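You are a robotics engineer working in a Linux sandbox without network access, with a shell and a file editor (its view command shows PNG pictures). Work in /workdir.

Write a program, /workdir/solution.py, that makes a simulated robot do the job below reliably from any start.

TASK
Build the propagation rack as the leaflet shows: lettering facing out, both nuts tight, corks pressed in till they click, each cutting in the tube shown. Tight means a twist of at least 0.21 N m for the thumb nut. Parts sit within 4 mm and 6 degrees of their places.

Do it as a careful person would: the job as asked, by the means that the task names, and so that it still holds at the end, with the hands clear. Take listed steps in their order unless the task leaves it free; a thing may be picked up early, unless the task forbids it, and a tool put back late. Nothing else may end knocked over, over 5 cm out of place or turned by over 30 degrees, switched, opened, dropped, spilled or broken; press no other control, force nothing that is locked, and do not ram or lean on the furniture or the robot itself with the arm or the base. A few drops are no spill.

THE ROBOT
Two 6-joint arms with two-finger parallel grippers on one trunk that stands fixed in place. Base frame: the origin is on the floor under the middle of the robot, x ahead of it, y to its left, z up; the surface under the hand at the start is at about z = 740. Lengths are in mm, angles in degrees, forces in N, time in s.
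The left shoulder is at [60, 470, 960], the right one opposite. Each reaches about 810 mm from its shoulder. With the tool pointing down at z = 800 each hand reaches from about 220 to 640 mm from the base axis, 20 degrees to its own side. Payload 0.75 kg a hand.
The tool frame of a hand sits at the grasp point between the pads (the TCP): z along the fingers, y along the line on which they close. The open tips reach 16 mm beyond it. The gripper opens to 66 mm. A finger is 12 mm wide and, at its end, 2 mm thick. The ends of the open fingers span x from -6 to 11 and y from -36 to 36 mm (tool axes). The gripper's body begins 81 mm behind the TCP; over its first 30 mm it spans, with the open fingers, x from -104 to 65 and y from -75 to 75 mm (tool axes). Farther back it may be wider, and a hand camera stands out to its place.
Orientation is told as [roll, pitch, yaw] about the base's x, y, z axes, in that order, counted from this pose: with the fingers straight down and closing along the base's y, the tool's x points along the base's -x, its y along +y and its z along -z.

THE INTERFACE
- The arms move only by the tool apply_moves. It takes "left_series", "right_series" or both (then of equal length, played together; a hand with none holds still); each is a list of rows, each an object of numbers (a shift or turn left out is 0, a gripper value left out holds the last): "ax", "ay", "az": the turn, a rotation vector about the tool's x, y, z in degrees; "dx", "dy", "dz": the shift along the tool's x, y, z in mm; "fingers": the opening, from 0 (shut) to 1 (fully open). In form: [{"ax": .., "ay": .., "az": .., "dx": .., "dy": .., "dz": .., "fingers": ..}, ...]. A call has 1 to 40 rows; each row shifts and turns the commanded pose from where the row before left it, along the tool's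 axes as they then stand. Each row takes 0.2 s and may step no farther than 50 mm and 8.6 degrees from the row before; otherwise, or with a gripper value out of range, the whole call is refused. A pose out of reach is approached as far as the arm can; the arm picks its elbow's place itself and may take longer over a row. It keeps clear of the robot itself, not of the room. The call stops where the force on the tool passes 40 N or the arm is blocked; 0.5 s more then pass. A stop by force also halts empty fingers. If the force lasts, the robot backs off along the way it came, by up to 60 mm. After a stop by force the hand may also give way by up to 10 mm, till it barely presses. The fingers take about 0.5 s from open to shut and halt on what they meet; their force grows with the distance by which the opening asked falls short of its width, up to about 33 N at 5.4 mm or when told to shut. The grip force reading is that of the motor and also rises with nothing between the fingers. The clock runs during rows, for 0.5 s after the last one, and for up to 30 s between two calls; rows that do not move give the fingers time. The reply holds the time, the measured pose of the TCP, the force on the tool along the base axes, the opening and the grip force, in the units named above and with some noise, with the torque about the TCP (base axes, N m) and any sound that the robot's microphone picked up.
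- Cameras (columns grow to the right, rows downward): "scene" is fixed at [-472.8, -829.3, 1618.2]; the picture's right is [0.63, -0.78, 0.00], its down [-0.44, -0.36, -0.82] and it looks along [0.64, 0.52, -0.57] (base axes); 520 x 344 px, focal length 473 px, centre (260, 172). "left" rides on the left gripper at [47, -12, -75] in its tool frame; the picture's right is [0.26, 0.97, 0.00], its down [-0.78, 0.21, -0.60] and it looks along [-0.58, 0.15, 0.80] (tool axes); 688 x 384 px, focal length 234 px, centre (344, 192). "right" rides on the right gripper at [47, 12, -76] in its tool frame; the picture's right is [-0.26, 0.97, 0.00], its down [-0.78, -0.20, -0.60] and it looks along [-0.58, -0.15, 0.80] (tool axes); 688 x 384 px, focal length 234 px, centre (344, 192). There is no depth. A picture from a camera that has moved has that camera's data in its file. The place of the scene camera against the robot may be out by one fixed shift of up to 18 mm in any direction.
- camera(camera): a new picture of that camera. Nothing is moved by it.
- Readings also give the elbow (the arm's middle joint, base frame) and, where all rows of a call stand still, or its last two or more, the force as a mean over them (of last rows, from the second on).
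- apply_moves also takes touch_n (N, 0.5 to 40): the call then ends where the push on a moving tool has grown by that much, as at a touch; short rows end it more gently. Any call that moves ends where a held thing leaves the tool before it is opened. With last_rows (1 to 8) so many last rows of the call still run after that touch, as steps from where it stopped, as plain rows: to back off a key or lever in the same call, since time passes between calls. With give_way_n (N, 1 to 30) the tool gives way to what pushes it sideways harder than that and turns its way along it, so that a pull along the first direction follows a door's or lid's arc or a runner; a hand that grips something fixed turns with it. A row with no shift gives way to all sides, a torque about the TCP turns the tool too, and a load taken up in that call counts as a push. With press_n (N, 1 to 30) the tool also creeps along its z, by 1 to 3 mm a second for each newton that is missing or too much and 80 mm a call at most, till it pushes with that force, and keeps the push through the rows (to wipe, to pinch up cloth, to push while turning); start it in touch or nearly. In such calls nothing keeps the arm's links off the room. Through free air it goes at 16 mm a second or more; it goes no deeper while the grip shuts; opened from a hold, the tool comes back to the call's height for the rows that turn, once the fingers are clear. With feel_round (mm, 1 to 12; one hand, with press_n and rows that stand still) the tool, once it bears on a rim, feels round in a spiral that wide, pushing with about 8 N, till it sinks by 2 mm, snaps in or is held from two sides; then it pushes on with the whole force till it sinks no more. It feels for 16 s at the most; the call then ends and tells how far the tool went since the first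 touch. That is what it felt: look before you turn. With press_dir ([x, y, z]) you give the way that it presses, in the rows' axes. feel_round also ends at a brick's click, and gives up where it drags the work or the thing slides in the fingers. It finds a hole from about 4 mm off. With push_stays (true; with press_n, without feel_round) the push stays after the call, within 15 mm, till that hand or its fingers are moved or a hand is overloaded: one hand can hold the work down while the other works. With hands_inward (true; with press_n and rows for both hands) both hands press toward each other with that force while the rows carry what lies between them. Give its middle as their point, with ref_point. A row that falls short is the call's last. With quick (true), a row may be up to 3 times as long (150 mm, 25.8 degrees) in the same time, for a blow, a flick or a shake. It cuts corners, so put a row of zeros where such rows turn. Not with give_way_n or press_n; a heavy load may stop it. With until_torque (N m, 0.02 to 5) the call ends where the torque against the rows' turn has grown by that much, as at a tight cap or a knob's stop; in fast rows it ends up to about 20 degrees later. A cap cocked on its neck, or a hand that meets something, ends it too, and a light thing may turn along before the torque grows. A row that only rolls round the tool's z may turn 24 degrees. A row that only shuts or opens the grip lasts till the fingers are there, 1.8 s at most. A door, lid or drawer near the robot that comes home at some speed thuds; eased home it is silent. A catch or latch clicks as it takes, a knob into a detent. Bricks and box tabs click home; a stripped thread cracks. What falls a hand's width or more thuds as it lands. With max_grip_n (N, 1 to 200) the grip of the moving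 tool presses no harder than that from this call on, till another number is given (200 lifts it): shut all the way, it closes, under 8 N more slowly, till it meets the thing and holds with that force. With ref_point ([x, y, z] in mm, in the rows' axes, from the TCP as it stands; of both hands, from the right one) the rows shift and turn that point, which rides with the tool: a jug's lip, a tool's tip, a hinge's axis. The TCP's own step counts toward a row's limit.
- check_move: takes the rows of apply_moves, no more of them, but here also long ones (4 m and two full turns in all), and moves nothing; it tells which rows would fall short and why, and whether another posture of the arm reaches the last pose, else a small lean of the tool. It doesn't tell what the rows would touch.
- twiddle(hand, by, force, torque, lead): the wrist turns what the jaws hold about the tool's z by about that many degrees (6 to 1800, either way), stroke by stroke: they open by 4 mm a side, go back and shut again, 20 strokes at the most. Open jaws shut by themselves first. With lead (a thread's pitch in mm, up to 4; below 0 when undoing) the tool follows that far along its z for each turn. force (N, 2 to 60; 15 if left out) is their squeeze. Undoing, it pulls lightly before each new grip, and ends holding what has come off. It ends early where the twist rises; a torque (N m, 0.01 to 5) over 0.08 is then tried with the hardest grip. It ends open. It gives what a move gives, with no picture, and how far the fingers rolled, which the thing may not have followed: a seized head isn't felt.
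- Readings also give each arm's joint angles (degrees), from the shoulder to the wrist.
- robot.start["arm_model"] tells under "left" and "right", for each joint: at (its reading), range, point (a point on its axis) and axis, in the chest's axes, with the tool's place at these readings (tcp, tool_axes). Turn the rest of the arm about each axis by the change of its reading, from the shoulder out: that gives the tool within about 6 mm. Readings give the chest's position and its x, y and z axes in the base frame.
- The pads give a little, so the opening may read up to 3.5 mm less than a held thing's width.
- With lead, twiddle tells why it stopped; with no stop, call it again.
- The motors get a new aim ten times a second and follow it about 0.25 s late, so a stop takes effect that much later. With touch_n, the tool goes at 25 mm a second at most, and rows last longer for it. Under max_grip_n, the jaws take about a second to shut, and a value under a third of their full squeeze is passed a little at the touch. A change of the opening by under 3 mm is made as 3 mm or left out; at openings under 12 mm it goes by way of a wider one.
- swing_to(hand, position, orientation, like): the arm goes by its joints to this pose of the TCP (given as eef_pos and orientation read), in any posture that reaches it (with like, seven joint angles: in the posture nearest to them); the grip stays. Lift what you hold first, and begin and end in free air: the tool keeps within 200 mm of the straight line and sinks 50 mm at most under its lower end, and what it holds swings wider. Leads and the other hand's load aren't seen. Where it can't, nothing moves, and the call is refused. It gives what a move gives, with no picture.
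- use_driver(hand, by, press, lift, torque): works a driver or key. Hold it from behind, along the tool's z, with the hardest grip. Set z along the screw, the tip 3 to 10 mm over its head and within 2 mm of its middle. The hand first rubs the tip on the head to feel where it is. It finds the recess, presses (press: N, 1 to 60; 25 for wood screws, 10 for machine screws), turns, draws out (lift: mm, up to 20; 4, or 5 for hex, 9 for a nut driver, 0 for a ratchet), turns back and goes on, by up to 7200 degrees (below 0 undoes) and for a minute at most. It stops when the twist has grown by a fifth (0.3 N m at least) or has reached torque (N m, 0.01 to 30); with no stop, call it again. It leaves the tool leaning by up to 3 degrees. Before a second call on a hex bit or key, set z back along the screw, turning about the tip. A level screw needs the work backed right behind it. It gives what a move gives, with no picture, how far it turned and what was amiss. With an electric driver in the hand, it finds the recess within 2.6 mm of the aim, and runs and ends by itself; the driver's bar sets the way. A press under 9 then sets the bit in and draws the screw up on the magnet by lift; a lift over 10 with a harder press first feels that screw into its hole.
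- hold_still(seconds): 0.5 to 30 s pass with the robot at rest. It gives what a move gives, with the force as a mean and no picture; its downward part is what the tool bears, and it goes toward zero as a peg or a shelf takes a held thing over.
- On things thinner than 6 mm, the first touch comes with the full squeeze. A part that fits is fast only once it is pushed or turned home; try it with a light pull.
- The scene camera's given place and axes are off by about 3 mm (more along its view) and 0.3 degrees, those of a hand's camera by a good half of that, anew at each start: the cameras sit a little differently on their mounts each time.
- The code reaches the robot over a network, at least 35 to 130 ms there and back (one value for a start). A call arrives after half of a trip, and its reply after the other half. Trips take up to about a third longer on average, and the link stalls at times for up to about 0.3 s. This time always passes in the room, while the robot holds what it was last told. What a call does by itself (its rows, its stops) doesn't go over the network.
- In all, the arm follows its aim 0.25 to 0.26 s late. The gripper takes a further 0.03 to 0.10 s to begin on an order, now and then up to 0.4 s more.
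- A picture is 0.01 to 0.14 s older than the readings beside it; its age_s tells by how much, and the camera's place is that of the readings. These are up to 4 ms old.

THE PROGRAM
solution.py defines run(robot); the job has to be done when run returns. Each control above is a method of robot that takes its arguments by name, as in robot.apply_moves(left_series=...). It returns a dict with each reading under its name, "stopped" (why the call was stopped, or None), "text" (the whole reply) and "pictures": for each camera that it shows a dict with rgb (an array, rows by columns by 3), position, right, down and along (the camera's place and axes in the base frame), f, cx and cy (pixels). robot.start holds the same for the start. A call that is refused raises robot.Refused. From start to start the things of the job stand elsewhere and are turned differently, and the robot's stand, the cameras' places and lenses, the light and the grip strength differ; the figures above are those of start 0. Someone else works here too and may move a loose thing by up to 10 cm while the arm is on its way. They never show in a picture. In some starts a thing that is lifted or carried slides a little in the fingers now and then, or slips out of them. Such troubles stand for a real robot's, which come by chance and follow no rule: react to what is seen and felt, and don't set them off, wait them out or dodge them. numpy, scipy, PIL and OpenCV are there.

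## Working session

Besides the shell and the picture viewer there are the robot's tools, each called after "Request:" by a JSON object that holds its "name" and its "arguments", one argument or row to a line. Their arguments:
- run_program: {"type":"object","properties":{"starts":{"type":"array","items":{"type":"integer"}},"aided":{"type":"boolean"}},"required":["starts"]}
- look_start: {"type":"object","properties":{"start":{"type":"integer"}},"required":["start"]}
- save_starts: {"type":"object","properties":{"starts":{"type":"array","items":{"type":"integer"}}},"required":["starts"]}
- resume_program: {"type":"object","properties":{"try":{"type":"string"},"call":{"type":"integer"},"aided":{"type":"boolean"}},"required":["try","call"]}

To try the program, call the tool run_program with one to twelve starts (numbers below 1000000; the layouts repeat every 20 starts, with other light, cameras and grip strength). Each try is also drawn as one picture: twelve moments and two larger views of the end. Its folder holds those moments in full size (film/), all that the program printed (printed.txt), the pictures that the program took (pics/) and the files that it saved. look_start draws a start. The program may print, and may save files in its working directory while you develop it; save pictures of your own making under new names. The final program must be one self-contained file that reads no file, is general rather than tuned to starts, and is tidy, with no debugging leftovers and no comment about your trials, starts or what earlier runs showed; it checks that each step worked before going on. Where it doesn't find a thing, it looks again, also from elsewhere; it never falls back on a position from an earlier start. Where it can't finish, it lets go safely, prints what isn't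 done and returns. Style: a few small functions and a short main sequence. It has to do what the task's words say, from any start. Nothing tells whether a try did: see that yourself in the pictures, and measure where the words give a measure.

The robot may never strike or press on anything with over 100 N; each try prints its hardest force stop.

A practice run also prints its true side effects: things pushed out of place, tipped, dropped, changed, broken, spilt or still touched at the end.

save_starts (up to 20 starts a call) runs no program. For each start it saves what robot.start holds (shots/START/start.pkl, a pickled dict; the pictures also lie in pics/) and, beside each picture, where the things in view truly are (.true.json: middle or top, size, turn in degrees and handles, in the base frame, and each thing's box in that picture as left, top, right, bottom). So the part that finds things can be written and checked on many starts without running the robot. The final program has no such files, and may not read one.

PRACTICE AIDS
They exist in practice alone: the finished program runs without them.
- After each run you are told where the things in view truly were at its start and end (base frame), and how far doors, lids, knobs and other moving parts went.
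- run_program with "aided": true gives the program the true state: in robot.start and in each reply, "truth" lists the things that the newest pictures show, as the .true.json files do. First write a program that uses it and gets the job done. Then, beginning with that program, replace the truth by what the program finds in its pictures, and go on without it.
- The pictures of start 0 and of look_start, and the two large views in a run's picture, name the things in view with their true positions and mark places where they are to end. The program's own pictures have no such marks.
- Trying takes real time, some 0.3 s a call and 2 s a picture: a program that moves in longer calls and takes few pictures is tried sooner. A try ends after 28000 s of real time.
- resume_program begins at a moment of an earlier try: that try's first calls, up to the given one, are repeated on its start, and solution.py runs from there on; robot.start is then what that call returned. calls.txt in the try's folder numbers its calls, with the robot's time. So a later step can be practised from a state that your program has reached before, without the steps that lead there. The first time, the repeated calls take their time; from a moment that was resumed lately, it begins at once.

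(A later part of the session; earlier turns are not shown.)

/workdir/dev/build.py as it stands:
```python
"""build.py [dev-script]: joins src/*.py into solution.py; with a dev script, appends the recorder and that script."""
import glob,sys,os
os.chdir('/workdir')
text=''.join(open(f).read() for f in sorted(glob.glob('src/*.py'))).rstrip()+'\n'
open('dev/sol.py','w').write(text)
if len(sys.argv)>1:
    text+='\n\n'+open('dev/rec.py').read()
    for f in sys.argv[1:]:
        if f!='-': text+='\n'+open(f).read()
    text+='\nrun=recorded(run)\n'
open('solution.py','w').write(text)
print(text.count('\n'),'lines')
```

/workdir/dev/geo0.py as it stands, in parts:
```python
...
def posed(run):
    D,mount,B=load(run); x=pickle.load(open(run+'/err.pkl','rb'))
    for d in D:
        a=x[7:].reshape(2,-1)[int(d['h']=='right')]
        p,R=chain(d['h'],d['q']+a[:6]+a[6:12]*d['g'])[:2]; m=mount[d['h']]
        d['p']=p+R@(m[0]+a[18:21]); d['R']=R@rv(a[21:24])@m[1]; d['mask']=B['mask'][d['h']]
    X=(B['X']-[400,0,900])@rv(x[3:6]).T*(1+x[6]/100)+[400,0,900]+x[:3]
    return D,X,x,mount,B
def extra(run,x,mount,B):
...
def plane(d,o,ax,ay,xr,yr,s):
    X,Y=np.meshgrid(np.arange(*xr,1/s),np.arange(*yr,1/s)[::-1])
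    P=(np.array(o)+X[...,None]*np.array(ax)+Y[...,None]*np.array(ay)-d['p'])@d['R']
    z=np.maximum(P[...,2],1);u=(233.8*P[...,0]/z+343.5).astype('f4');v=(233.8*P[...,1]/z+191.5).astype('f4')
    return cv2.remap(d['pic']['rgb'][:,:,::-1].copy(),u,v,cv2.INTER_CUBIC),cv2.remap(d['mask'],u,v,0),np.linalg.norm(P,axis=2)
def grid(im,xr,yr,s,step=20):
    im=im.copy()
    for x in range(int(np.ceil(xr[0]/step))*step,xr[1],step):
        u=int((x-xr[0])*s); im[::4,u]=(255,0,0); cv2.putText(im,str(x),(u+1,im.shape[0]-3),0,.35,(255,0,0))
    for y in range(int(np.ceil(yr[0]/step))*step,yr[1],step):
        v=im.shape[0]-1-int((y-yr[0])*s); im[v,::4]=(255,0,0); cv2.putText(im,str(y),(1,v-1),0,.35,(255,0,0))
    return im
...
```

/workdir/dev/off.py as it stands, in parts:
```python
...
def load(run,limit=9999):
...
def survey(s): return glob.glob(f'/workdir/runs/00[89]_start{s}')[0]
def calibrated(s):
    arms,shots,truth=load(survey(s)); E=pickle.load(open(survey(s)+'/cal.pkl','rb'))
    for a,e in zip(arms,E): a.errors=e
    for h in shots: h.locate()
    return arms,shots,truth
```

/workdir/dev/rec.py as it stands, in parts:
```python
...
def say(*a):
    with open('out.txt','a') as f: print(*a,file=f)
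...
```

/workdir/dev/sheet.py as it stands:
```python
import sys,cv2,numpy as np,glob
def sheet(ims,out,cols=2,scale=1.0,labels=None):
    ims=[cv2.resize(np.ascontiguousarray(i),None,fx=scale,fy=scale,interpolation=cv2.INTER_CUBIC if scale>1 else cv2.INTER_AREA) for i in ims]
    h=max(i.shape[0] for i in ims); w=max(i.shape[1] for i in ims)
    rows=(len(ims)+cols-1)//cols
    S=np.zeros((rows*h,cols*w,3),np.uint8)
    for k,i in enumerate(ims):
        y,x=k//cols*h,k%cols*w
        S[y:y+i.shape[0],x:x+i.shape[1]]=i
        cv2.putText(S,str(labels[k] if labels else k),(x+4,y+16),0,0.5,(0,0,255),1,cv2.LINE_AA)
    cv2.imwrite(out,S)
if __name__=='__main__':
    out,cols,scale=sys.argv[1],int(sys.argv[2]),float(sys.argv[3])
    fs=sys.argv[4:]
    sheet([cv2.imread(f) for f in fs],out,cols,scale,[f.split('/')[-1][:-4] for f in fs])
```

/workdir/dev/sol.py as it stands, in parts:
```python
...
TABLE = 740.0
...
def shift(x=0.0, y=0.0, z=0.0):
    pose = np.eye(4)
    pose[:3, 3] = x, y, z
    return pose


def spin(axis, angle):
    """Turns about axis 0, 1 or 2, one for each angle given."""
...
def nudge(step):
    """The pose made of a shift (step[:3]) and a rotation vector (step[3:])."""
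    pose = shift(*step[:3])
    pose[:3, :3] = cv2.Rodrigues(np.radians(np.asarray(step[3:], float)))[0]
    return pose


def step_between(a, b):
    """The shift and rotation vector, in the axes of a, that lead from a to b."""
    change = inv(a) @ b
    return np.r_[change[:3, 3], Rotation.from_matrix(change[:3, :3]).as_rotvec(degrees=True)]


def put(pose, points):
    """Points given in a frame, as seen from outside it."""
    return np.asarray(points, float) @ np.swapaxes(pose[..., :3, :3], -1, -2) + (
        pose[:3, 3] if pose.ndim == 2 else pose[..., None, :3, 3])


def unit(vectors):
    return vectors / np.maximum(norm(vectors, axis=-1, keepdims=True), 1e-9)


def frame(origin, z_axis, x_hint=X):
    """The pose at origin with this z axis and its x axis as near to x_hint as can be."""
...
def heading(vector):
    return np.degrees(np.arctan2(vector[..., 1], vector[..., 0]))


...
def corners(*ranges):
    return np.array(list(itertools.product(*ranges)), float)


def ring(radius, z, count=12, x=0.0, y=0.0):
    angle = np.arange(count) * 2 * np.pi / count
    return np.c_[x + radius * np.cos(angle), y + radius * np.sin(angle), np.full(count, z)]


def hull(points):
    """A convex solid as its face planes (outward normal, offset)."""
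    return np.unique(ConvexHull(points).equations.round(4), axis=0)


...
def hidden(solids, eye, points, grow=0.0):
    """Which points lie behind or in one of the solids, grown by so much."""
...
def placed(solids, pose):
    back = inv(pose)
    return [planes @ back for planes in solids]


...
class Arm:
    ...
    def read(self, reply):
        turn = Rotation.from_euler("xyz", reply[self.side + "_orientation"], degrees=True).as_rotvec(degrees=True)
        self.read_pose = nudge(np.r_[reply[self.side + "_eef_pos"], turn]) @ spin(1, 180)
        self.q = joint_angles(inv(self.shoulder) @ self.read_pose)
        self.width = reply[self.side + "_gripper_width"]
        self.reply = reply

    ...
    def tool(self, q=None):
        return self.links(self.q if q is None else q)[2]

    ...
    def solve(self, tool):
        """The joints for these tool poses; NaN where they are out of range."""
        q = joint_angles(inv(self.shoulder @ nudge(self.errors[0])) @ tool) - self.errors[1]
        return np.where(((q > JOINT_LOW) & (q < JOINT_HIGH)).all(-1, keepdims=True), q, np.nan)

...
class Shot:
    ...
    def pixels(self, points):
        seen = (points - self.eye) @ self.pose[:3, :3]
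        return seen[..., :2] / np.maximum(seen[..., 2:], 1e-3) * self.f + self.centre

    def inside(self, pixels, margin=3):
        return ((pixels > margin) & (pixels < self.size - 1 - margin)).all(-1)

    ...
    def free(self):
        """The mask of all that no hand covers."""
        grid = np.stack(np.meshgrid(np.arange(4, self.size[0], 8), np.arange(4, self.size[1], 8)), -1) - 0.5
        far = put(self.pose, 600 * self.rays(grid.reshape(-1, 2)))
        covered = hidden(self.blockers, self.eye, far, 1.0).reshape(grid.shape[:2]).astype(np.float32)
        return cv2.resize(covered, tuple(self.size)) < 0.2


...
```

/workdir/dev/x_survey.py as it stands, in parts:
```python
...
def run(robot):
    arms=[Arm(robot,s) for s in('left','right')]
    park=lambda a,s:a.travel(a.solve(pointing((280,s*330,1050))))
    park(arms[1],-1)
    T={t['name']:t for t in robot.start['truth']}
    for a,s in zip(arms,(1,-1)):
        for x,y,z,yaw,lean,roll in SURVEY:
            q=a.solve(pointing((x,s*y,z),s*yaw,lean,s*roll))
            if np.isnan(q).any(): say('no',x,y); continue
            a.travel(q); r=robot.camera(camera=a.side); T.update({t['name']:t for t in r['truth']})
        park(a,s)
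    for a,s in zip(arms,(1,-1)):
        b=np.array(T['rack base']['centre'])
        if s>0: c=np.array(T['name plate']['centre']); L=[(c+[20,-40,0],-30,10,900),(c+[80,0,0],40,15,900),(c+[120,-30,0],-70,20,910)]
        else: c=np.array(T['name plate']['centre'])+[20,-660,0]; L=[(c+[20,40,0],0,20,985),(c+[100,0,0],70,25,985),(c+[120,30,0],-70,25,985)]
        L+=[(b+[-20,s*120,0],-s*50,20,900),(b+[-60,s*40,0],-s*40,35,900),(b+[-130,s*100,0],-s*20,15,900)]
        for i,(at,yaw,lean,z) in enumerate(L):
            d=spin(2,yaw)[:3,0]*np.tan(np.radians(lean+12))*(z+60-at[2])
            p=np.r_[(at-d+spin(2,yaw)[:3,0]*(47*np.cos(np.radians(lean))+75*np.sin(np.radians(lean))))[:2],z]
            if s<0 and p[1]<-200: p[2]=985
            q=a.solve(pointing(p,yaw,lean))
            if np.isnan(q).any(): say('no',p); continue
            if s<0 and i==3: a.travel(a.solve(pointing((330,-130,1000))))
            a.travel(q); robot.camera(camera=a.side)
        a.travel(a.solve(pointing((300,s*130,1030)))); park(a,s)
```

View /workdir/v/a.png

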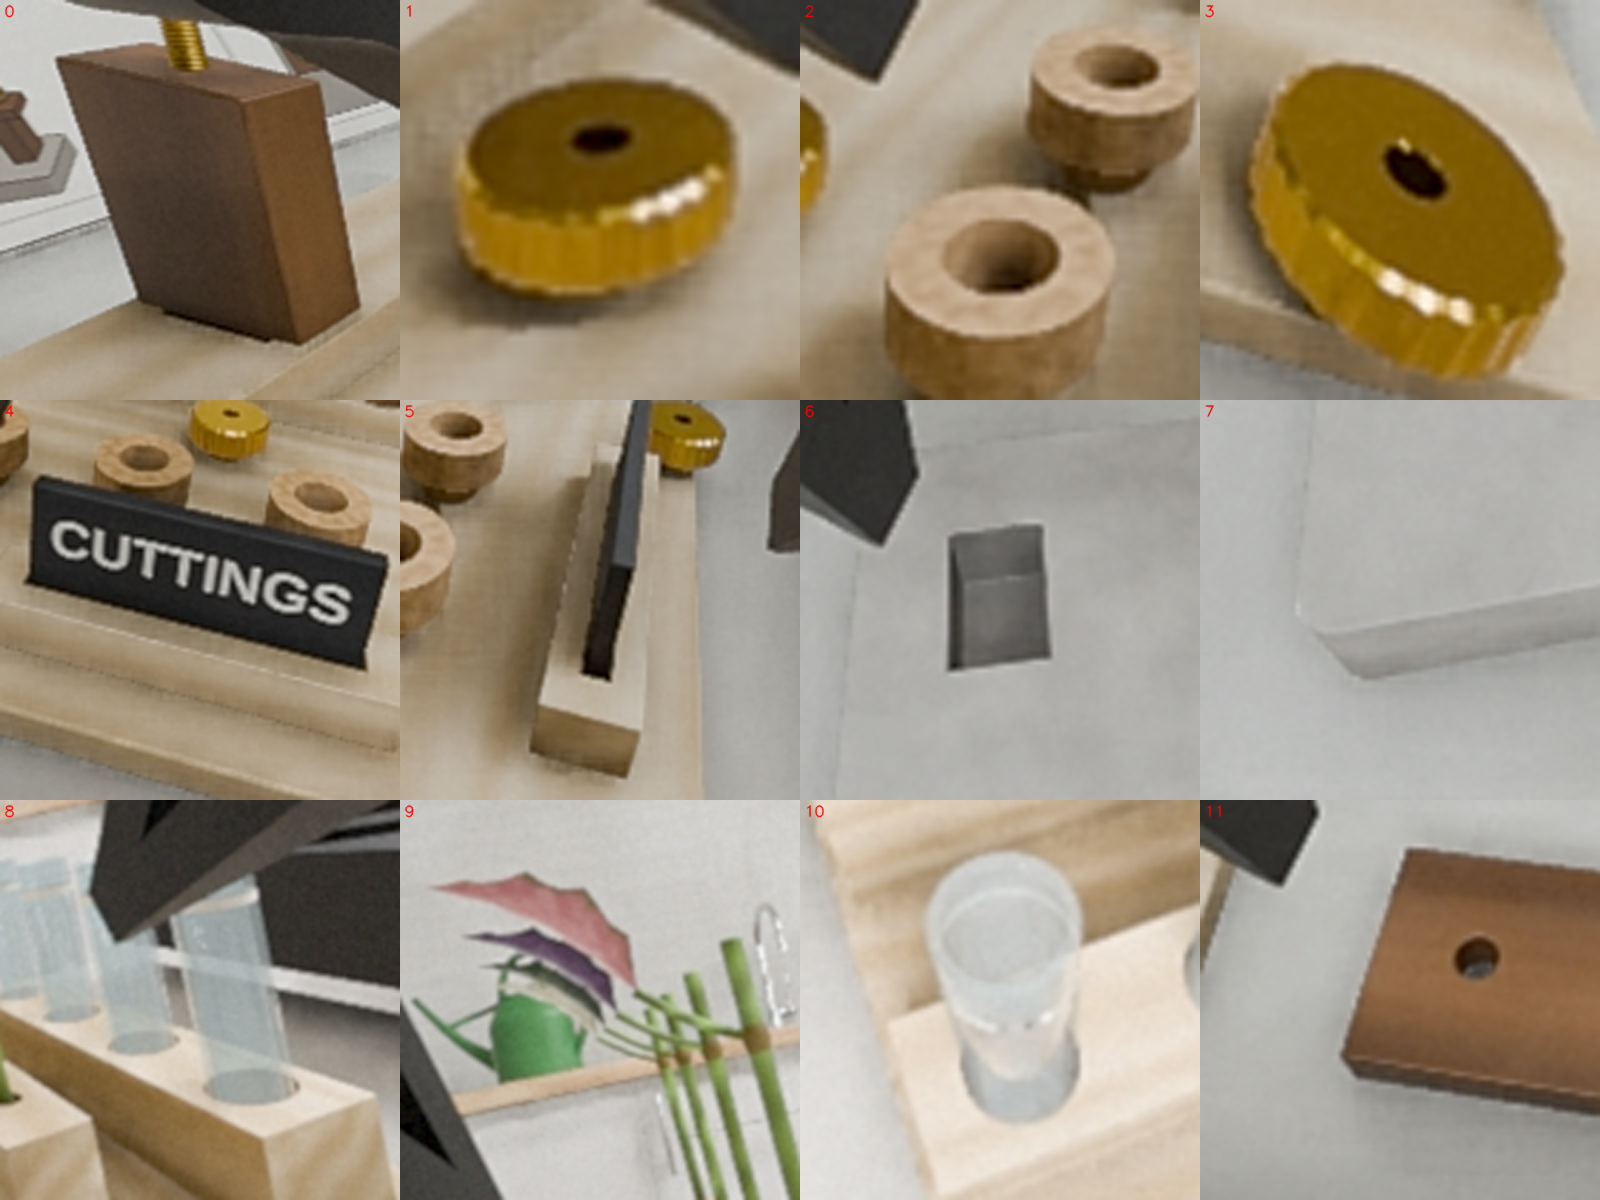

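```bash
cd /workdir; cat > dev/t_side.py <<'E'
from geo0 import *
D,X,x,mount,B=posed('runs/004_start0')
E3=extra('runs/003_start0',x,mount,B); E7=extra('runs/007_start0',x,mount,B)
def g(d,o,ax,xr,yr,s=4,step=10):
    im=plane(d,o,ax,[0,0,1],xr,yr,s)[0]; im=(255*(im/255.)**.7).astype('u1'); return grid(im,xr,yr,s,step)
ims=[g(E3[6],[445,305,0],[1,0,0],(-40,40),(740,860)),g(E3[6],[445,313,0],[1,0,0],(-40,40),(740,860)),g(E3[7],[335,336,0],[1,0,0],(-70,70),(730,850)),
g(E7[-6],[402,-325,0],[1,0,0],(-20,80),(835,955)),g(E7[-6],[306,-325,0],[1,0,0],(-40,40),(750,870))]
cv2.imwrite('v/a.png',np.hstack(ims))
E
python3 dev/t_side.py; python3 - <<'E'
import sys; sys.path.insert(0,'/workdir/dev')
from off import *
def mosaic(shots,z,xr,yr,s):
    Yg,Xg=np.meshgrid(np.arange(yr[1],yr[0],-1/s),np.arange(xr[1],xr[0],-1/s)); P=np.stack([Xg,Yg,Xg*0+z],-1)
    A=0;W=1e-30
    for h in shots:
        u=h.pixels(P).astype('f4'); r=norm(P-h.eye,axis=2); w=cv2.remap(h.free().astype('f4'),u,None,0)*(((h.eye[2]-z)/r)**3/r*200)**5
        A=A+cv2.remap(h.rgb[:,:,::-1].copy(),u,None,cv2.INTER_CUBIC)*w[...,None]*200/np.percentile(h.rgb,90);W=W+w
    return np.clip(A/W[...,None],0,255).astype('u1')
sheet([mosaic(calibrated(s)[1],745,(150,780),(-700,600),.62) for s in(1,4,8,11,14,17)],'/workdir/v/b.png',2,1,[1,4,8,11,14,17])
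E
```

```text
(no output)
```

View /workdir/v/a.png

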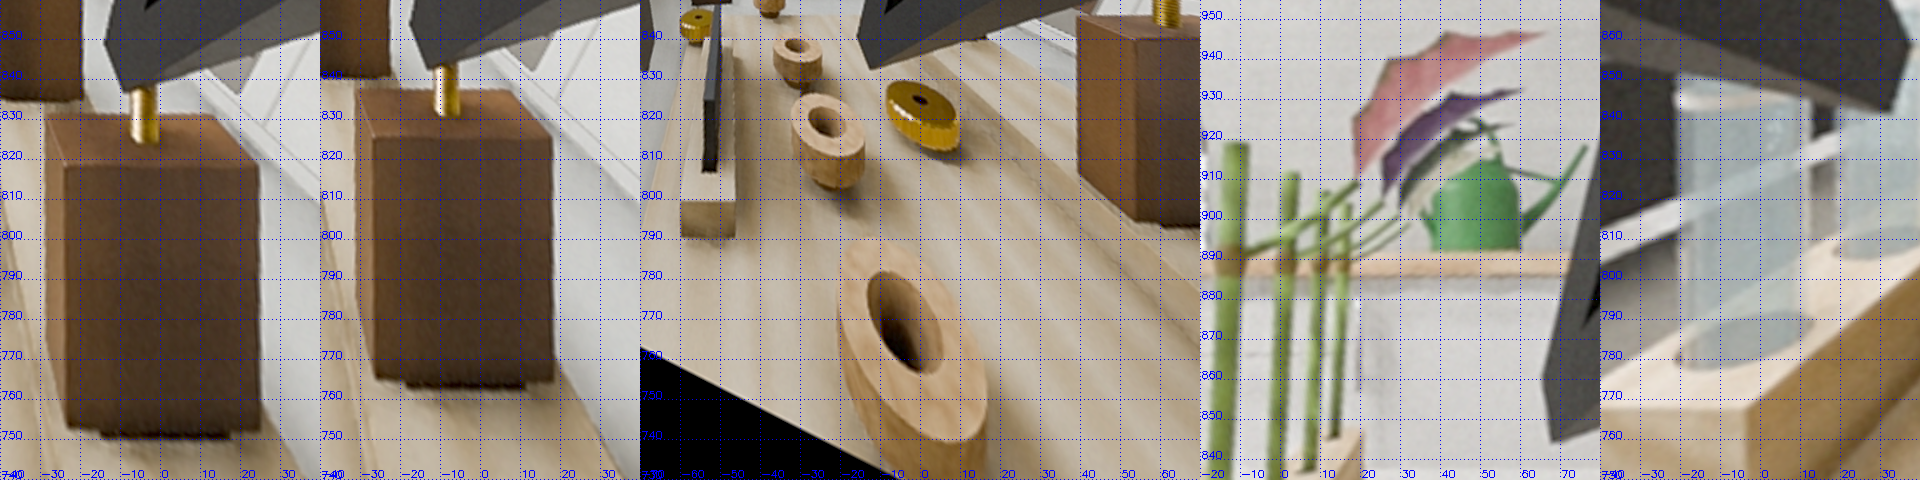

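View /workdir/v/b.png

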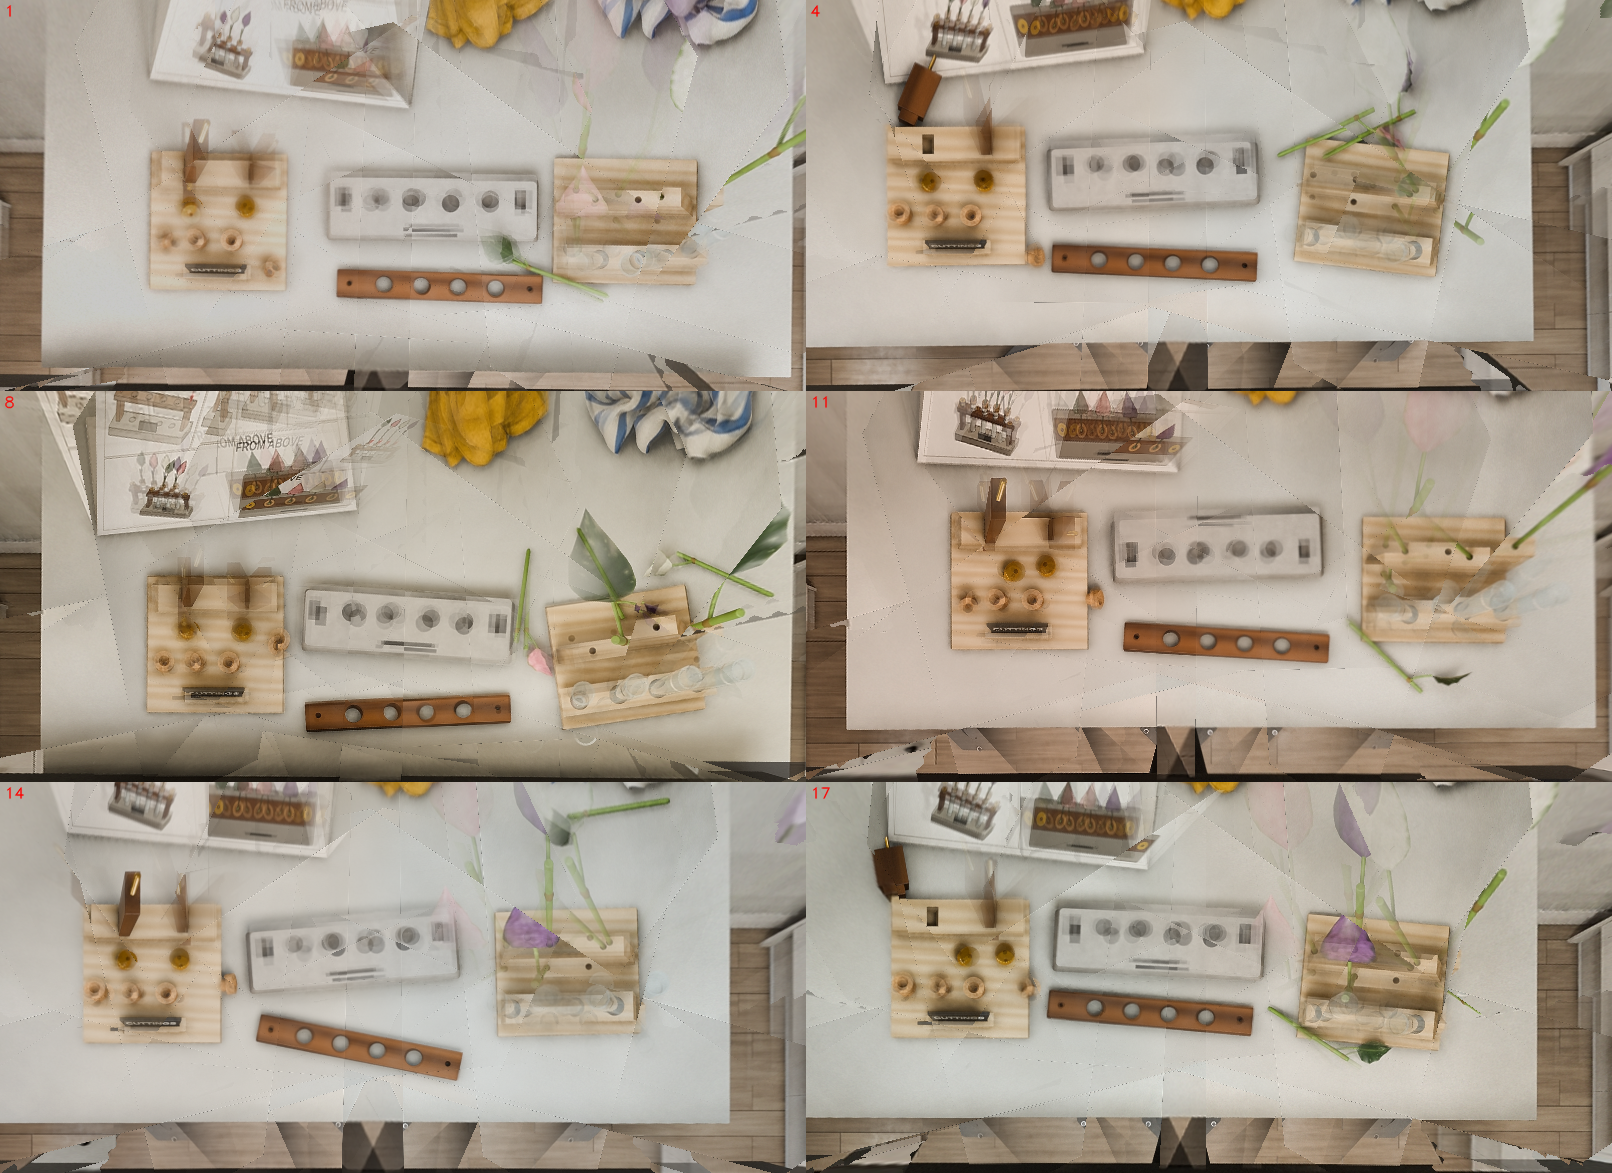

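```bash
cd /workdir
cat > src/15_shapes.py <<'E'
# ---------------------------------------------------------------- models of the things

class Shape:
    """A rigid model: convex solids, and points along its edges to be looked for in pictures."""

    def __init__(self):
        self.solids, self.rods = [], []
        self.edges = np.zeros((0, 4, 3))    # point, step to the next one, normals of the two faces
        self.tones = np.zeros(0, int)
        self.skin = np.zeros((0, 3))

    def edge(self, points, steps, normals, others, tone):
        self.edges = np.vstack([self.edges, np.stack(np.broadcast_arrays(points, steps, normals, others), 1)])
        self.tones = np.r_[self.tones, [tone] * len(points)]

    def line(self, start, end, normal, other, tone):
        count = int(np.sqrt(norm(end - start)) * 1.4 + 0.31)
        step = (end - start) / count
        self.edge(start + np.outer(np.arange(count) + 0.5, step), step, normal, other, tone)

    def block(self, xs, ys, zs, tone):
        self.solids.append(hull(corners(xs, ys, zs)))
        self.skin = np.vstack([self.skin, corners(*[np.linspace(*r, int((r[1] - r[0]) / 12) + 2) for r in (xs, ys, zs)])])
        limits, axes = np.array([xs, ys, zs], float), np.eye(3)
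        for axis, a, b in itertools.product(range(3), (0, 1), (0, 1)):
            i, j = (axis + 1) % 3, (axis + 2) % 3
            ends = limits[i, a] * axes[i] + limits[j, b] * axes[j] + np.outer(limits[axis], axes[axis])
            self.line(*ends, (2 * a - 1) * axes[i], (2 * b - 1) * axes[j], tone)
        return self

    def circle(self, radius, z, x, y, face, side, tone):
        count = int(radius * 0.8 + 10.13)
        out = ring(1, 0, count)
        self.edge(ring(radius, z, count, x, y), np.cross(Z, out) * radius * 2 * np.pi / count,
                  face * Z, out if side else face * Z, tone)

    def drum(self, radius, zs, tone):
        self.solids.append(hull(np.vstack([ring(radius, z) for z in zs])))
        self.skin = np.vstack([self.skin] + [ring(radius, z, 8) for z in np.linspace(*zs, int((zs[1] - zs[0]) / 8) + 2)])
        self.rods.append((radius, zs, tone))
        for z, face in zip(zs, (-1, 1)):
            self.circle(radius, z, 0, 0, face, True, tone)
        return self

    def bores(self, radius, z, xs=(0,), y=0, face=1):
        for x in xs:
            self.circle(radius, z, x, y, face, False, HOLE)
        return self

    def recess(self, length, width, z, xs=(0,), y=0):
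        for x in xs:
            rim = corners((x - length / 2, x + length / 2), (y - width / 2, y + width / 2), (z,))[[0, 2, 3, 1, 0]]
            for start, end in zip(rim, rim[1:]):
                self.line(start, end, Z, Z, HOLE)
        return self

    def outline(self, eye):
        """The edges that face the eye: points, steps, the way out (0 if there is none), tones."""
        points, steps, first, second = np.swapaxes(self.edges, 0, 1)
        sight = unit(eye - points)
        facing = np.stack([(first * sight).sum(1), (second * sight).sum(1)])
        hole, shown = self.tones == HOLE, facing.max(0) > 0.08
        out = np.where(hole[:, None], np.cross(steps, Z), (first + second) * (facing.min(0) < 0)[:, None])
        parts = [(points[shown], steps[shown], out[shown], self.tones[shown])]
        for radius, (low, high), tone in self.rods:
            count, away = int(np.sqrt(high - low) * 1.4 + 0.31), norm(eye[:2])
            for side in (-1, 1) if away > 1.2 * radius else ():
                out = spin(2, heading(eye) + side * np.degrees(np.arccos(radius / away)))[:3, 0]
                step = np.tile(Z * (high - low) / count, (count, 1))
                parts.append((radius * out + low * Z + step.cumsum(0) - step / 2, step,
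                              np.tile(out, (count, 1)), np.full(count, tone)))
        return [np.concatenate(column) for column in zip(*parts)]


GREY, PINE, WALNUT, BRASS, CORK, STEM, BLACK, GLASS, HOLE = range(9)
SOCKETS, STUDS = (-90, -30, 30, 90), (-145, 145)

# The base's origin is in its top face, with x along it and y toward its back; the trays stand alike.
BASE = (Shape().block((-170, 170), (-50, 50), (-27, 0), GREY).bores(13, 0, SOCKETS, 12)
        .recess(16, 28, 0, STUDS, 12).recess(82, 6, 0, y=-28))
RAIL = (Shape().block((-165, 165), (-22, 22), (0, 12), WALNUT).bores(13.5, 12, SOCKETS).bores(3.75, 12, STUDS))
PLATE = Shape().block((-40, 40), (-2.5, 2.5), (0, 42), BLACK)
UPRIGHT = (Shape().block((-8, 8), (-22, 22), (0, 60), WALNUT).block((-7.5, 7.5), (-13.5, 13.5), (-15, 0), WALNUT)
           .drum(3, (60, 82), BRASS))
NUT = Shape().drum(15, (7, 16), BRASS).drum(7.5, (0, 7), BRASS).bores(3, 16)
STOPPER = Shape().drum(15, (0, 12), CORK).drum(10.01, (-10, 0), CORK).bores(7.5, 12)
TUBE = Shape().drum(12.3, (0, 110), GLASS)
CUTTING = Shape().drum(3.3, (0, 170), STEM)
PARTS_TRAY = (Shape().block((-110, 110), (-110.01, 110.01), (0, 9), PINE).block((-100, 100), (54, 106), (9, 25), PINE)
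              .block((-50, 50), (-90, -70), (9, 21), PINE))
PLANT_TRAY = (Shape().block((-115, 115), (-100, 100), (0, 9), PINE).block((-110, 110), (-81, -39), (9, 45), PINE)
              .block((-110.01, 110.01), (8, 36), (9, 45.01), PINE).bores(13.2, 45, (-84, -28, 28, 84), -60)
              .bores(4.5, 45.01, (-84, -28, 28, 84), 22))


E
cat > src/40_fit.py <<'E'
# ---------------------------------------------------------------- fitting a model to pictures

class Thing:
    """A thing of the job.  While an arm holds it, `grip` is its pose in that arm's tool frame."""

    def __init__(self, name, shape, pose=None):
        self.name, self.shape, self.pose = name, shape, pose
        self.arm = self.grip = None

    def pose_in(self, shot):
        return self.arm.tool(shot.hands[self.arm][0]) @ self.grip if self.arm else self.pose


def edge_clues(shape, pose, pivot, shot, blockers, reach):
    """For each edge point in view: how far it moves across the edge, in pixels, for a step about
    the pivot, and the offsets and strengths of the three best edges that the picture has there."""
    points, steps, out, tones = shape.outline(put(inv(pose), shot.eye))
    points, steps, out = put(pose, points), steps @ pose[:3, :3].T, out @ pose[:3, :3].T
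    seen = shot.inside(shot.pixels(points))
    if seen.any():
        seen[seen] = ~hidden(shot.blockers, shot.eye, points[seen], 1.0)
    if seen.any():
        own = [] if shape is TUBE else placed(shape.solids, pose)
        seen[seen] = ~hidden(blockers + own, shot.eye, points[seen], -0.4)
    if not seen.any():
        return None
    points, steps, out, tones = points[seen], steps[seen], out[seen], tones[seen]
    pixels = shot.pixels(points)
    along = (shot.pixels(points + steps / 10) - pixels) * 10
    weight, along = np.minimum(norm(along, axis=1) / 4, 1.5), unit(along)
    across = along[:, ::-1] * [1, -1]
    across *= np.where(((shot.pixels(points + out / 10) - pixels) * across).sum(1) < 0, -1, 1)[:, None]
    line = (pixels[:, None] + np.arange(-reach - 3, reach + 4)[:, None] * across[:, None]).astype(np.float32)
    colours = sum(cv2.remap(shot.rgb, line + np.float32(side * along[:, None]), None, cv2.INTER_LINEAR,
                            borderMode=cv2.BORDER_REPLICATE).astype(np.float32) for side in (-1.2, 0, 1.2)) / 3
    change = colours[:, 3:-1] - colours[:, 1:-3]
    grey = change.mean(2)
    contrast = np.sqrt(grey ** 2 + 2 * ((change - grey[..., None]) ** 2).sum(2))
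    before, here, after = contrast[:, :-2], contrast[:, 1:-1], contrast[:, 2:]
    offsets = np.arange(-reach, reach + 1) + (after - before) / np.maximum(4 * here - 2 * before - 2 * after, 1e-3)
    power = here / (colours[:, 3:-3].mean(2) + 30)
    strength = np.where((here > before) & (here >= after), power ** 2 / (power ** 2 + 0.07 ** 2), 0)
    strength *= tone_match(shot, colours[:, 1:-5], colours[:, 5:-1], tones, out.any(1))
    best = np.argsort(-strength, 1)[:, :3]
    depth = (points - shot.eye) @ shot.pose[:3, 2]
    gain = np.c_[across * shot.f, -((pixels - shot.centre) * across).sum(1)] / depth[:, None]
    gain = gain @ shot.pose[:3, :3].T @ pivot[:3, :3]
    slopes = np.c_[gain, np.radians(np.cross(put(inv(pivot), points), gain))]
    return slopes, np.take_along_axis(offsets, best, 1), np.take_along_axis(strength, best, 1), weight, pixels, across


def tone_match(shot, inner, outer, tones, sided):
    return 1.0


def best_step(slopes, offsets, strength, weight, spread):
    """Tries many steps of about this spread and narrows down on the one that meets most edges."""
    random = np.random.default_rng(0)
    few = random.permutation(len(weight))[:250]
    slopes, offsets, strength, weight = (a[few].astype(np.float32) for a in (slopes, offsets, strength, weight))
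    middle, scatter = np.zeros(6), np.diag(spread ** 2)
    for count in (900, 400, 300, 200):
        steps = np.vstack([middle, random.multivariate_normal(middle, scatter, count)])
        moved = steps.astype(np.float32) @ slopes.T
        blur = np.clip(moved.std(0).mean() / 3, 0.8, 2.5)
        score = (strength / (1 + ((moved[..., None] - offsets) / blur) ** 2)).max(2) @ weight / weight.sum()
        score -= 0.006 * ((steps / np.where(spread > 0, spread, 1)) ** 2).sum(1)
        elite = steps[np.argsort(-score)[:count // 25]]
        middle, scatter = elite[0], np.cov(elite.T) * 0.7 + scatter * 0.03
    return middle


class Fit:
    """The pose of a shape that suits the pictures best, starting from a pose that is good to `spread`
    (three shifts and three turns about the pivot).  `match` is the share of its edges found there."""

    def __init__(self, shape, pose, shots, spread, around=(), pivot=None, carrier=None):
        spread, step = np.array(spread, float), np.zeros(6)
        pivot = pose if pivot is None else pivot
        self.pose, self.match, self.seen, self.doubt = pose, 0.0, 0.0, spread
        scenes = [(shot, carrier.tool(shot.hands[carrier][0]) if carrier else np.eye(4), in_sight(around, shot)) for shot in shots]
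        wide = spread[:3].max() + np.radians(spread[3:].max()) * norm(put(inv(pivot) @ pose, shape.skin), axis=1).max()
        for stage in range(3):
            moved = pivot @ nudge(step)
            clues = [edge_clues(shape, outer @ moved @ inv(pivot) @ pose, outer @ moved, shot, blockers,
                                4 if stage else int(np.clip(2.5 * wide * shot.f / norm((outer @ moved)[:3, 3] - shot.eye), 4, 28)))
                     for shot, outer, blockers in scenes]
            self.clues = clues
            if not any(clues):
                return
            slopes, offsets, strength, weight = (np.concatenate(c) for c in list(zip(*filter(None, clues)))[:4])
            change = np.zeros(6) if stage else best_step(slopes, offsets, strength, weight, spread)
            for blur in (1.5, 1.0, 0.8):
                misses = offsets - (slopes @ change)[:, None]
                trust = strength / (1 + (misses / blur) ** 2) ** 2
                miss, trust = np.take_along_axis(misses, trust.argmax(1)[:, None], 1)[:, 0], trust.max(1) * weight
                scaled = slopes * spread
                normal = scaled.T * trust @ scaled / 1.5 + np.eye(6)
                pull = scaled.T @ (trust * miss) / 1.5 - (step + change) / np.where(spread > 0, spread, 1)
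                change = change + spread * np.linalg.solve(normal, pull)
            step = step_between(np.eye(4), nudge(step) @ nudge(change))
        self.step, self.pose = step, pivot @ nudge(step) @ inv(pivot) @ pose
        self.match = (strength * (abs(misses) < 1.2)).max(1) @ weight / weight.sum()
        self.seen, self.doubt = weight.sum(), spread * np.sqrt(np.diag(inv(normal)))


def in_sight(things, shot):
    """All that can hide something in this picture, but for the hands."""
    solids = [np.array([[0, 0, 1, -TABLE + 2.0]])]
    for thing in things:
        if thing.shape is not TUBE:
            solids += placed(thing.shape.solids, thing.pose_in(shot))
    return solids


E
cat >> dev/off.py <<'E'
def true_things(truth):
    """standing things from the truth"""
    out=[]
    def P(t,dz): return shift(*t['centre'])@spin(2,t['yaw'])@shift(z=dz)
    for t in truth:
        n=t['name']; T=None
        if t['tilt']>4: continue
        if n=='rack base': T=Thing('base',BASE,P(t,13.5)); T.pose[2,3]=767
        if n=='rack rail': T=Thing('rail',RAIL,P(t,-6))
        if n=='name plate':
            T=Thing('plate',PLATE,P(t,-21)); out.append(Thing('ltray',PARTS_TRAY,P(t,-30)@shift(y=80)))
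        if n=='rack upright': T=Thing('upright',UPRIGHT,P(t,-33))
        if n=='thumb nut': T=Thing('nut',NUT,P(t,-8))
        if n=='bored cork': T=Thing('cork',STOPPER,P(t,-1))
        if n=='rooting tube': T=Thing('tube',TUBE,P(t,-55))
        if 'cutting' in n: T=Thing(n,CUTTING,P(t,-96)@shift(y=-38)@spin(0,-1))
        if T: out.append(T)
    tubes=[t for t in out if t.name=='tube']
    if len(tubes)==4:
        p=tubes[0].pose.copy(); p[:3,3]=np.mean([t.pose[:3,3] for t in tubes],0); out.append(Thing('rtray',PLANT_TRAY,p@shift(0,60,-9)))
    return out
def overlay(shot,things,s=3,box=None,gamma=.7,hide=True):
    im=cv2.resize((255*(shot.rgb[:,:,::-1]/max(np.percentile(shot.rgb,99),1)).clip(0,1)**gamma).astype('u1'),None,fx=s,fy=s,interpolation=cv2.INTER_CUBIC)
    for t in things:
        p=t.pose_in(shot); c=edge_clues(t.shape,p,p,shot,in_sight([o for o in things if o is not t and hide],shot),3)
        if c:
            for u,a in zip(c[4],c[5]):
                u=(u+.5)*s-.5; a=a[::-1]*[1,-1]*2
                cv2.line(im,tuple(((u-a)*16).astype(int)),tuple(((u+a)*16).astype(int)),(255,0,255),1,cv2.LINE_AA,4)
    if box is not None:
        (x,y),r=box; im=cv2.getRectSubPix(im,(int(2*r*s),int(2*r*s)),(float(x*s),float(y*s)))
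    return im
def crop(shot,things,at,mm,px=300):
    r=min(mm*shot.f/norm(at-shot.eye)*1.2,340); return cv2.resize(overlay(shot,things,px/2/r,(shot.pixels(at),r)),(px,px))[::-1,::-1]
E
cat > dev/t_dims.py <<'E'
from off import *
import ast
src=open('/workdir/src/15_shapes.py').read(); defs={n.targets[0].id:n.value for n in ast.parse(src).body if isinstance(n,ast.Assign) and isinstance(n.targets[0],ast.Name)}
def make(name,val=None):
    import copy
    node=copy.deepcopy(defs[name]); env=dict(vars(sol))
    for c in ast.walk(node):
        if isinstance(c,ast.Constant) and c.value==val: c.value+=1e-3
    if val=='S': env['SOCKETS']=[x*(1+1e-3/90) for x in SOCKETS]
    if val=='T': env['STUDS']=[x*(1+1e-3/145) for x in STUDS]
    return eval(compile(ast.Expression(node),'','eval'),env)
names=['BASE','RAIL','PLATE','UPRIGHT','NUT','STOPPER','TUBE','CUTTING','PARTS_TRAY','PLANT_TRAY']
vals={n:sorted({c.value for c in ast.walk(defs[n]) if isinstance(c,ast.Constant) and c.value not in(0,1)})+(['S','T'] if n in('BASE','RAIL') else []) for n in names}
var={n:[make(n,v) for v in vals[n]] for n in names}
H={n:0 for n in names};G=dict(H); rep={n:[] for n in names}
for s in map(int,sys.argv[1:]):
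    arms,shots,truth=calibrated(s); things=true_things(truth)
    for t in things:
        n=[k for k in names if getattr(sol,k) is t.shape][0]; oth=[o for o in things if o is not t]
        near=sorted([h for h in shots if h.inside(h.pixels(t.pose[:3,3]),-50)],key=lambda h:norm(h.eye-t.pose[:3,3]))[:12]
        sp=[2,2,1.5,.3,.3,1] if n not in('CUTTING','TUBE') else [2,2,1,1.5,1.5,0]
        f=Fit(t.shape,t.pose,near,sp,oth); rep[n].append(np.r_[f.step,f.match]); t.pose=f.pose
        A=[];b=[];w=[]
        for h in near:
            c=edge_clues(t.shape,t.pose,t.pose,h,in_sight(oth,h),4)
            if not c: continue
            e=put(inv(t.pose),h.eye); p0=h.pixels(put(t.pose,t.shape.outline(e)[0])); idx=norm(c[4][:,None]-p0,axis=2).argmin(1)
            P=[h.pixels(put(t.pose,v.outline(e)[0])) for v in var[n]]
            if any(p.shape!=p0.shape for p in P): continue
            D=np.array([((p-p0)[idx]*c[5]).sum(1)*1e3 for p in P]).T
            tr=c[2]/(1+(c[1]/1.5)**2)**2; k=tr.argmax(1); A.append(np.c_[D,c[0]]); b.append(c[1][np.arange(len(k)),k]); w.append(tr.max(1)*c[3])
        if not A: continue
        A,b,w=map(np.concatenate,(A,b,w)); m=len(vals[n]); N=A.T*w@A; g=A.T@(w*b); N[m:,m:]+=np.diag(1/(np.array(sp)+1e-3)**2)*10
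        K=N[:m,m:]@inv(N[m:,m:]); H[n]=H[n]+N[:m,:m]-K@N[m:,:m]; G[n]=G[n]+g[:m]-K@g[m:]
    if s==int(sys.argv[1]):
        ims=[]
        for n in names:
            t=[t for t in things if t.shape is getattr(sol,n)][0]; c=put(t.pose,t.shape.skin.mean(0))
            h=max(shots,key=lambda h:(lambda c:c[3].sum() if c else 0)(edge_clues(t.shape,t.pose,t.pose,h,in_sight([],h),3)))
            ims.append(crop(h,things,c,norm(t.shape.skin-t.shape.skin.mean(0),axis=1).max()*1.1,380))
        sheet(ims,'/workdir/v/a.png',5,1,names)
for n in names:
    d=np.linalg.solve(H[n]+np.eye(len(G[n])),G[n]); r=np.array(rep[n])
    print(n,' '.join(f'{v}:{x:+.2f}' for v,x in zip(vals[n],d)),'\n    mean',r.mean(0),'sd',r.std(0))
E
python3 dev/build.py; time python3 dev/t_dims.py 0 3 5 7 10 12 16
```

```text
574 lines
BASE 6:+1.87 12:+0.11 13:+0.22 16:+0.65 27:-1.47 28:+0.74 50:-0.07 82:+0.08 170:-0.13 S:-0.00 T:+0.01 
    mean [-2.95 -1.46  0.11  0.04 -0.06  0.44  0.67] sd [2.59 3.23 2.31 0.3  0.11 0.43 0.02]
RAIL 3.75:+0.18 12:-0.91 13.5:+0.14 22:-0.11 165:-0.18 S:-0.05 T:+0.04 
    mean [-1.99 -1.14 -0.15  0.09 -0.12  0.47  0.95] sd [2.09 2.97 1.5  0.11 0.17 0.46 0.02]
PLATE 2.5:-0.08 40:-0.29 42:-0.03 
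    mean [-0.94 -1.62 -0.31  0.04 -0.05  0.4   0.67] sd [2.07 1.21 1.49 0.03 0.07 0.32 0.14]
UPRIGHT 3:-0.16 7.5:+0.28 8:-0.11 13.5:+0.11 15:-0.00 22:-0.28 60:-0.01 82:-0.23 
    mean [-2.45 -2.54 -0.55  0.1  -0.04  0.38  0.73] sd [2.36 2.46 2.15 0.11 0.11 0.37 0.26]
NUT 3:-0.10 7:+0.08 7.5:-0.04 15:-0.14 16:-0.06 
    mean [-0.99 -0.29 -0.1  -0.   -0.01  0.    0.62] sd [1.88 2.86 2.07 0.03 0.02 0.   0.29]
STOPPER 7.5:+0.08 10:-0.83 10.01:+0.20 12:-0.06 15:-0.04 
    mean [-1.21 -0.81 -0.22  0.02 -0.    0.    0.59] sd [2.26 2.02 1.67 0.03 0.01 0.   0.22]
TUBE 12.3:+0.11 110:+0.05 
    mean [-1.88  0.6   0.31 -0.21 -0.43 -0.    0.55] sd [1.38 2.28 1.29 0.62 0.35 0.   0.09]
CUTTING 3.3:-0.09 170:-0.13 
    mean [-2.71 -2.19 -0.26 -1.91 -0.29 -0.    0.8 ] sd [2.39 2.54 0.46 0.32 0.24 0.   0.03]
PARTS_TRAY 9:-0.45 21:+0.38 25:-0.30 50:-0.20 54:+0.14 70:+0.10 90:+0.08 100:-0.05 106:-0.56 110:-0.13 110.01:+0.01 
    mean [-3.05 -1.04 -0.07 -0.11 -0.11  0.16  0.53] sd [1.52 1.3  2.15 0.33 0.09 0.56 0.11]
PLANT_TRAY 4.5:-0.03 8:+0.04 9:-0.92 13.2:+0.26 22:-0.01 28:+0.01 36:+0.01 39:+0.60 45:-1.28 45.01:-1.01 60:-0.07 81:-0.67 84:+0.04 100:-0.14 110:-0.19 110.01:-0.20 115:-0.11 
    mean [-2.4   0.87  0.07  0.25 -0.09  0.57  0.55] sd [1.44 3.18 2.05 0.35 0.07 0.35 0.06]
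real	0m15.261s
user	0m26.514s
sys	0m0.251s
```

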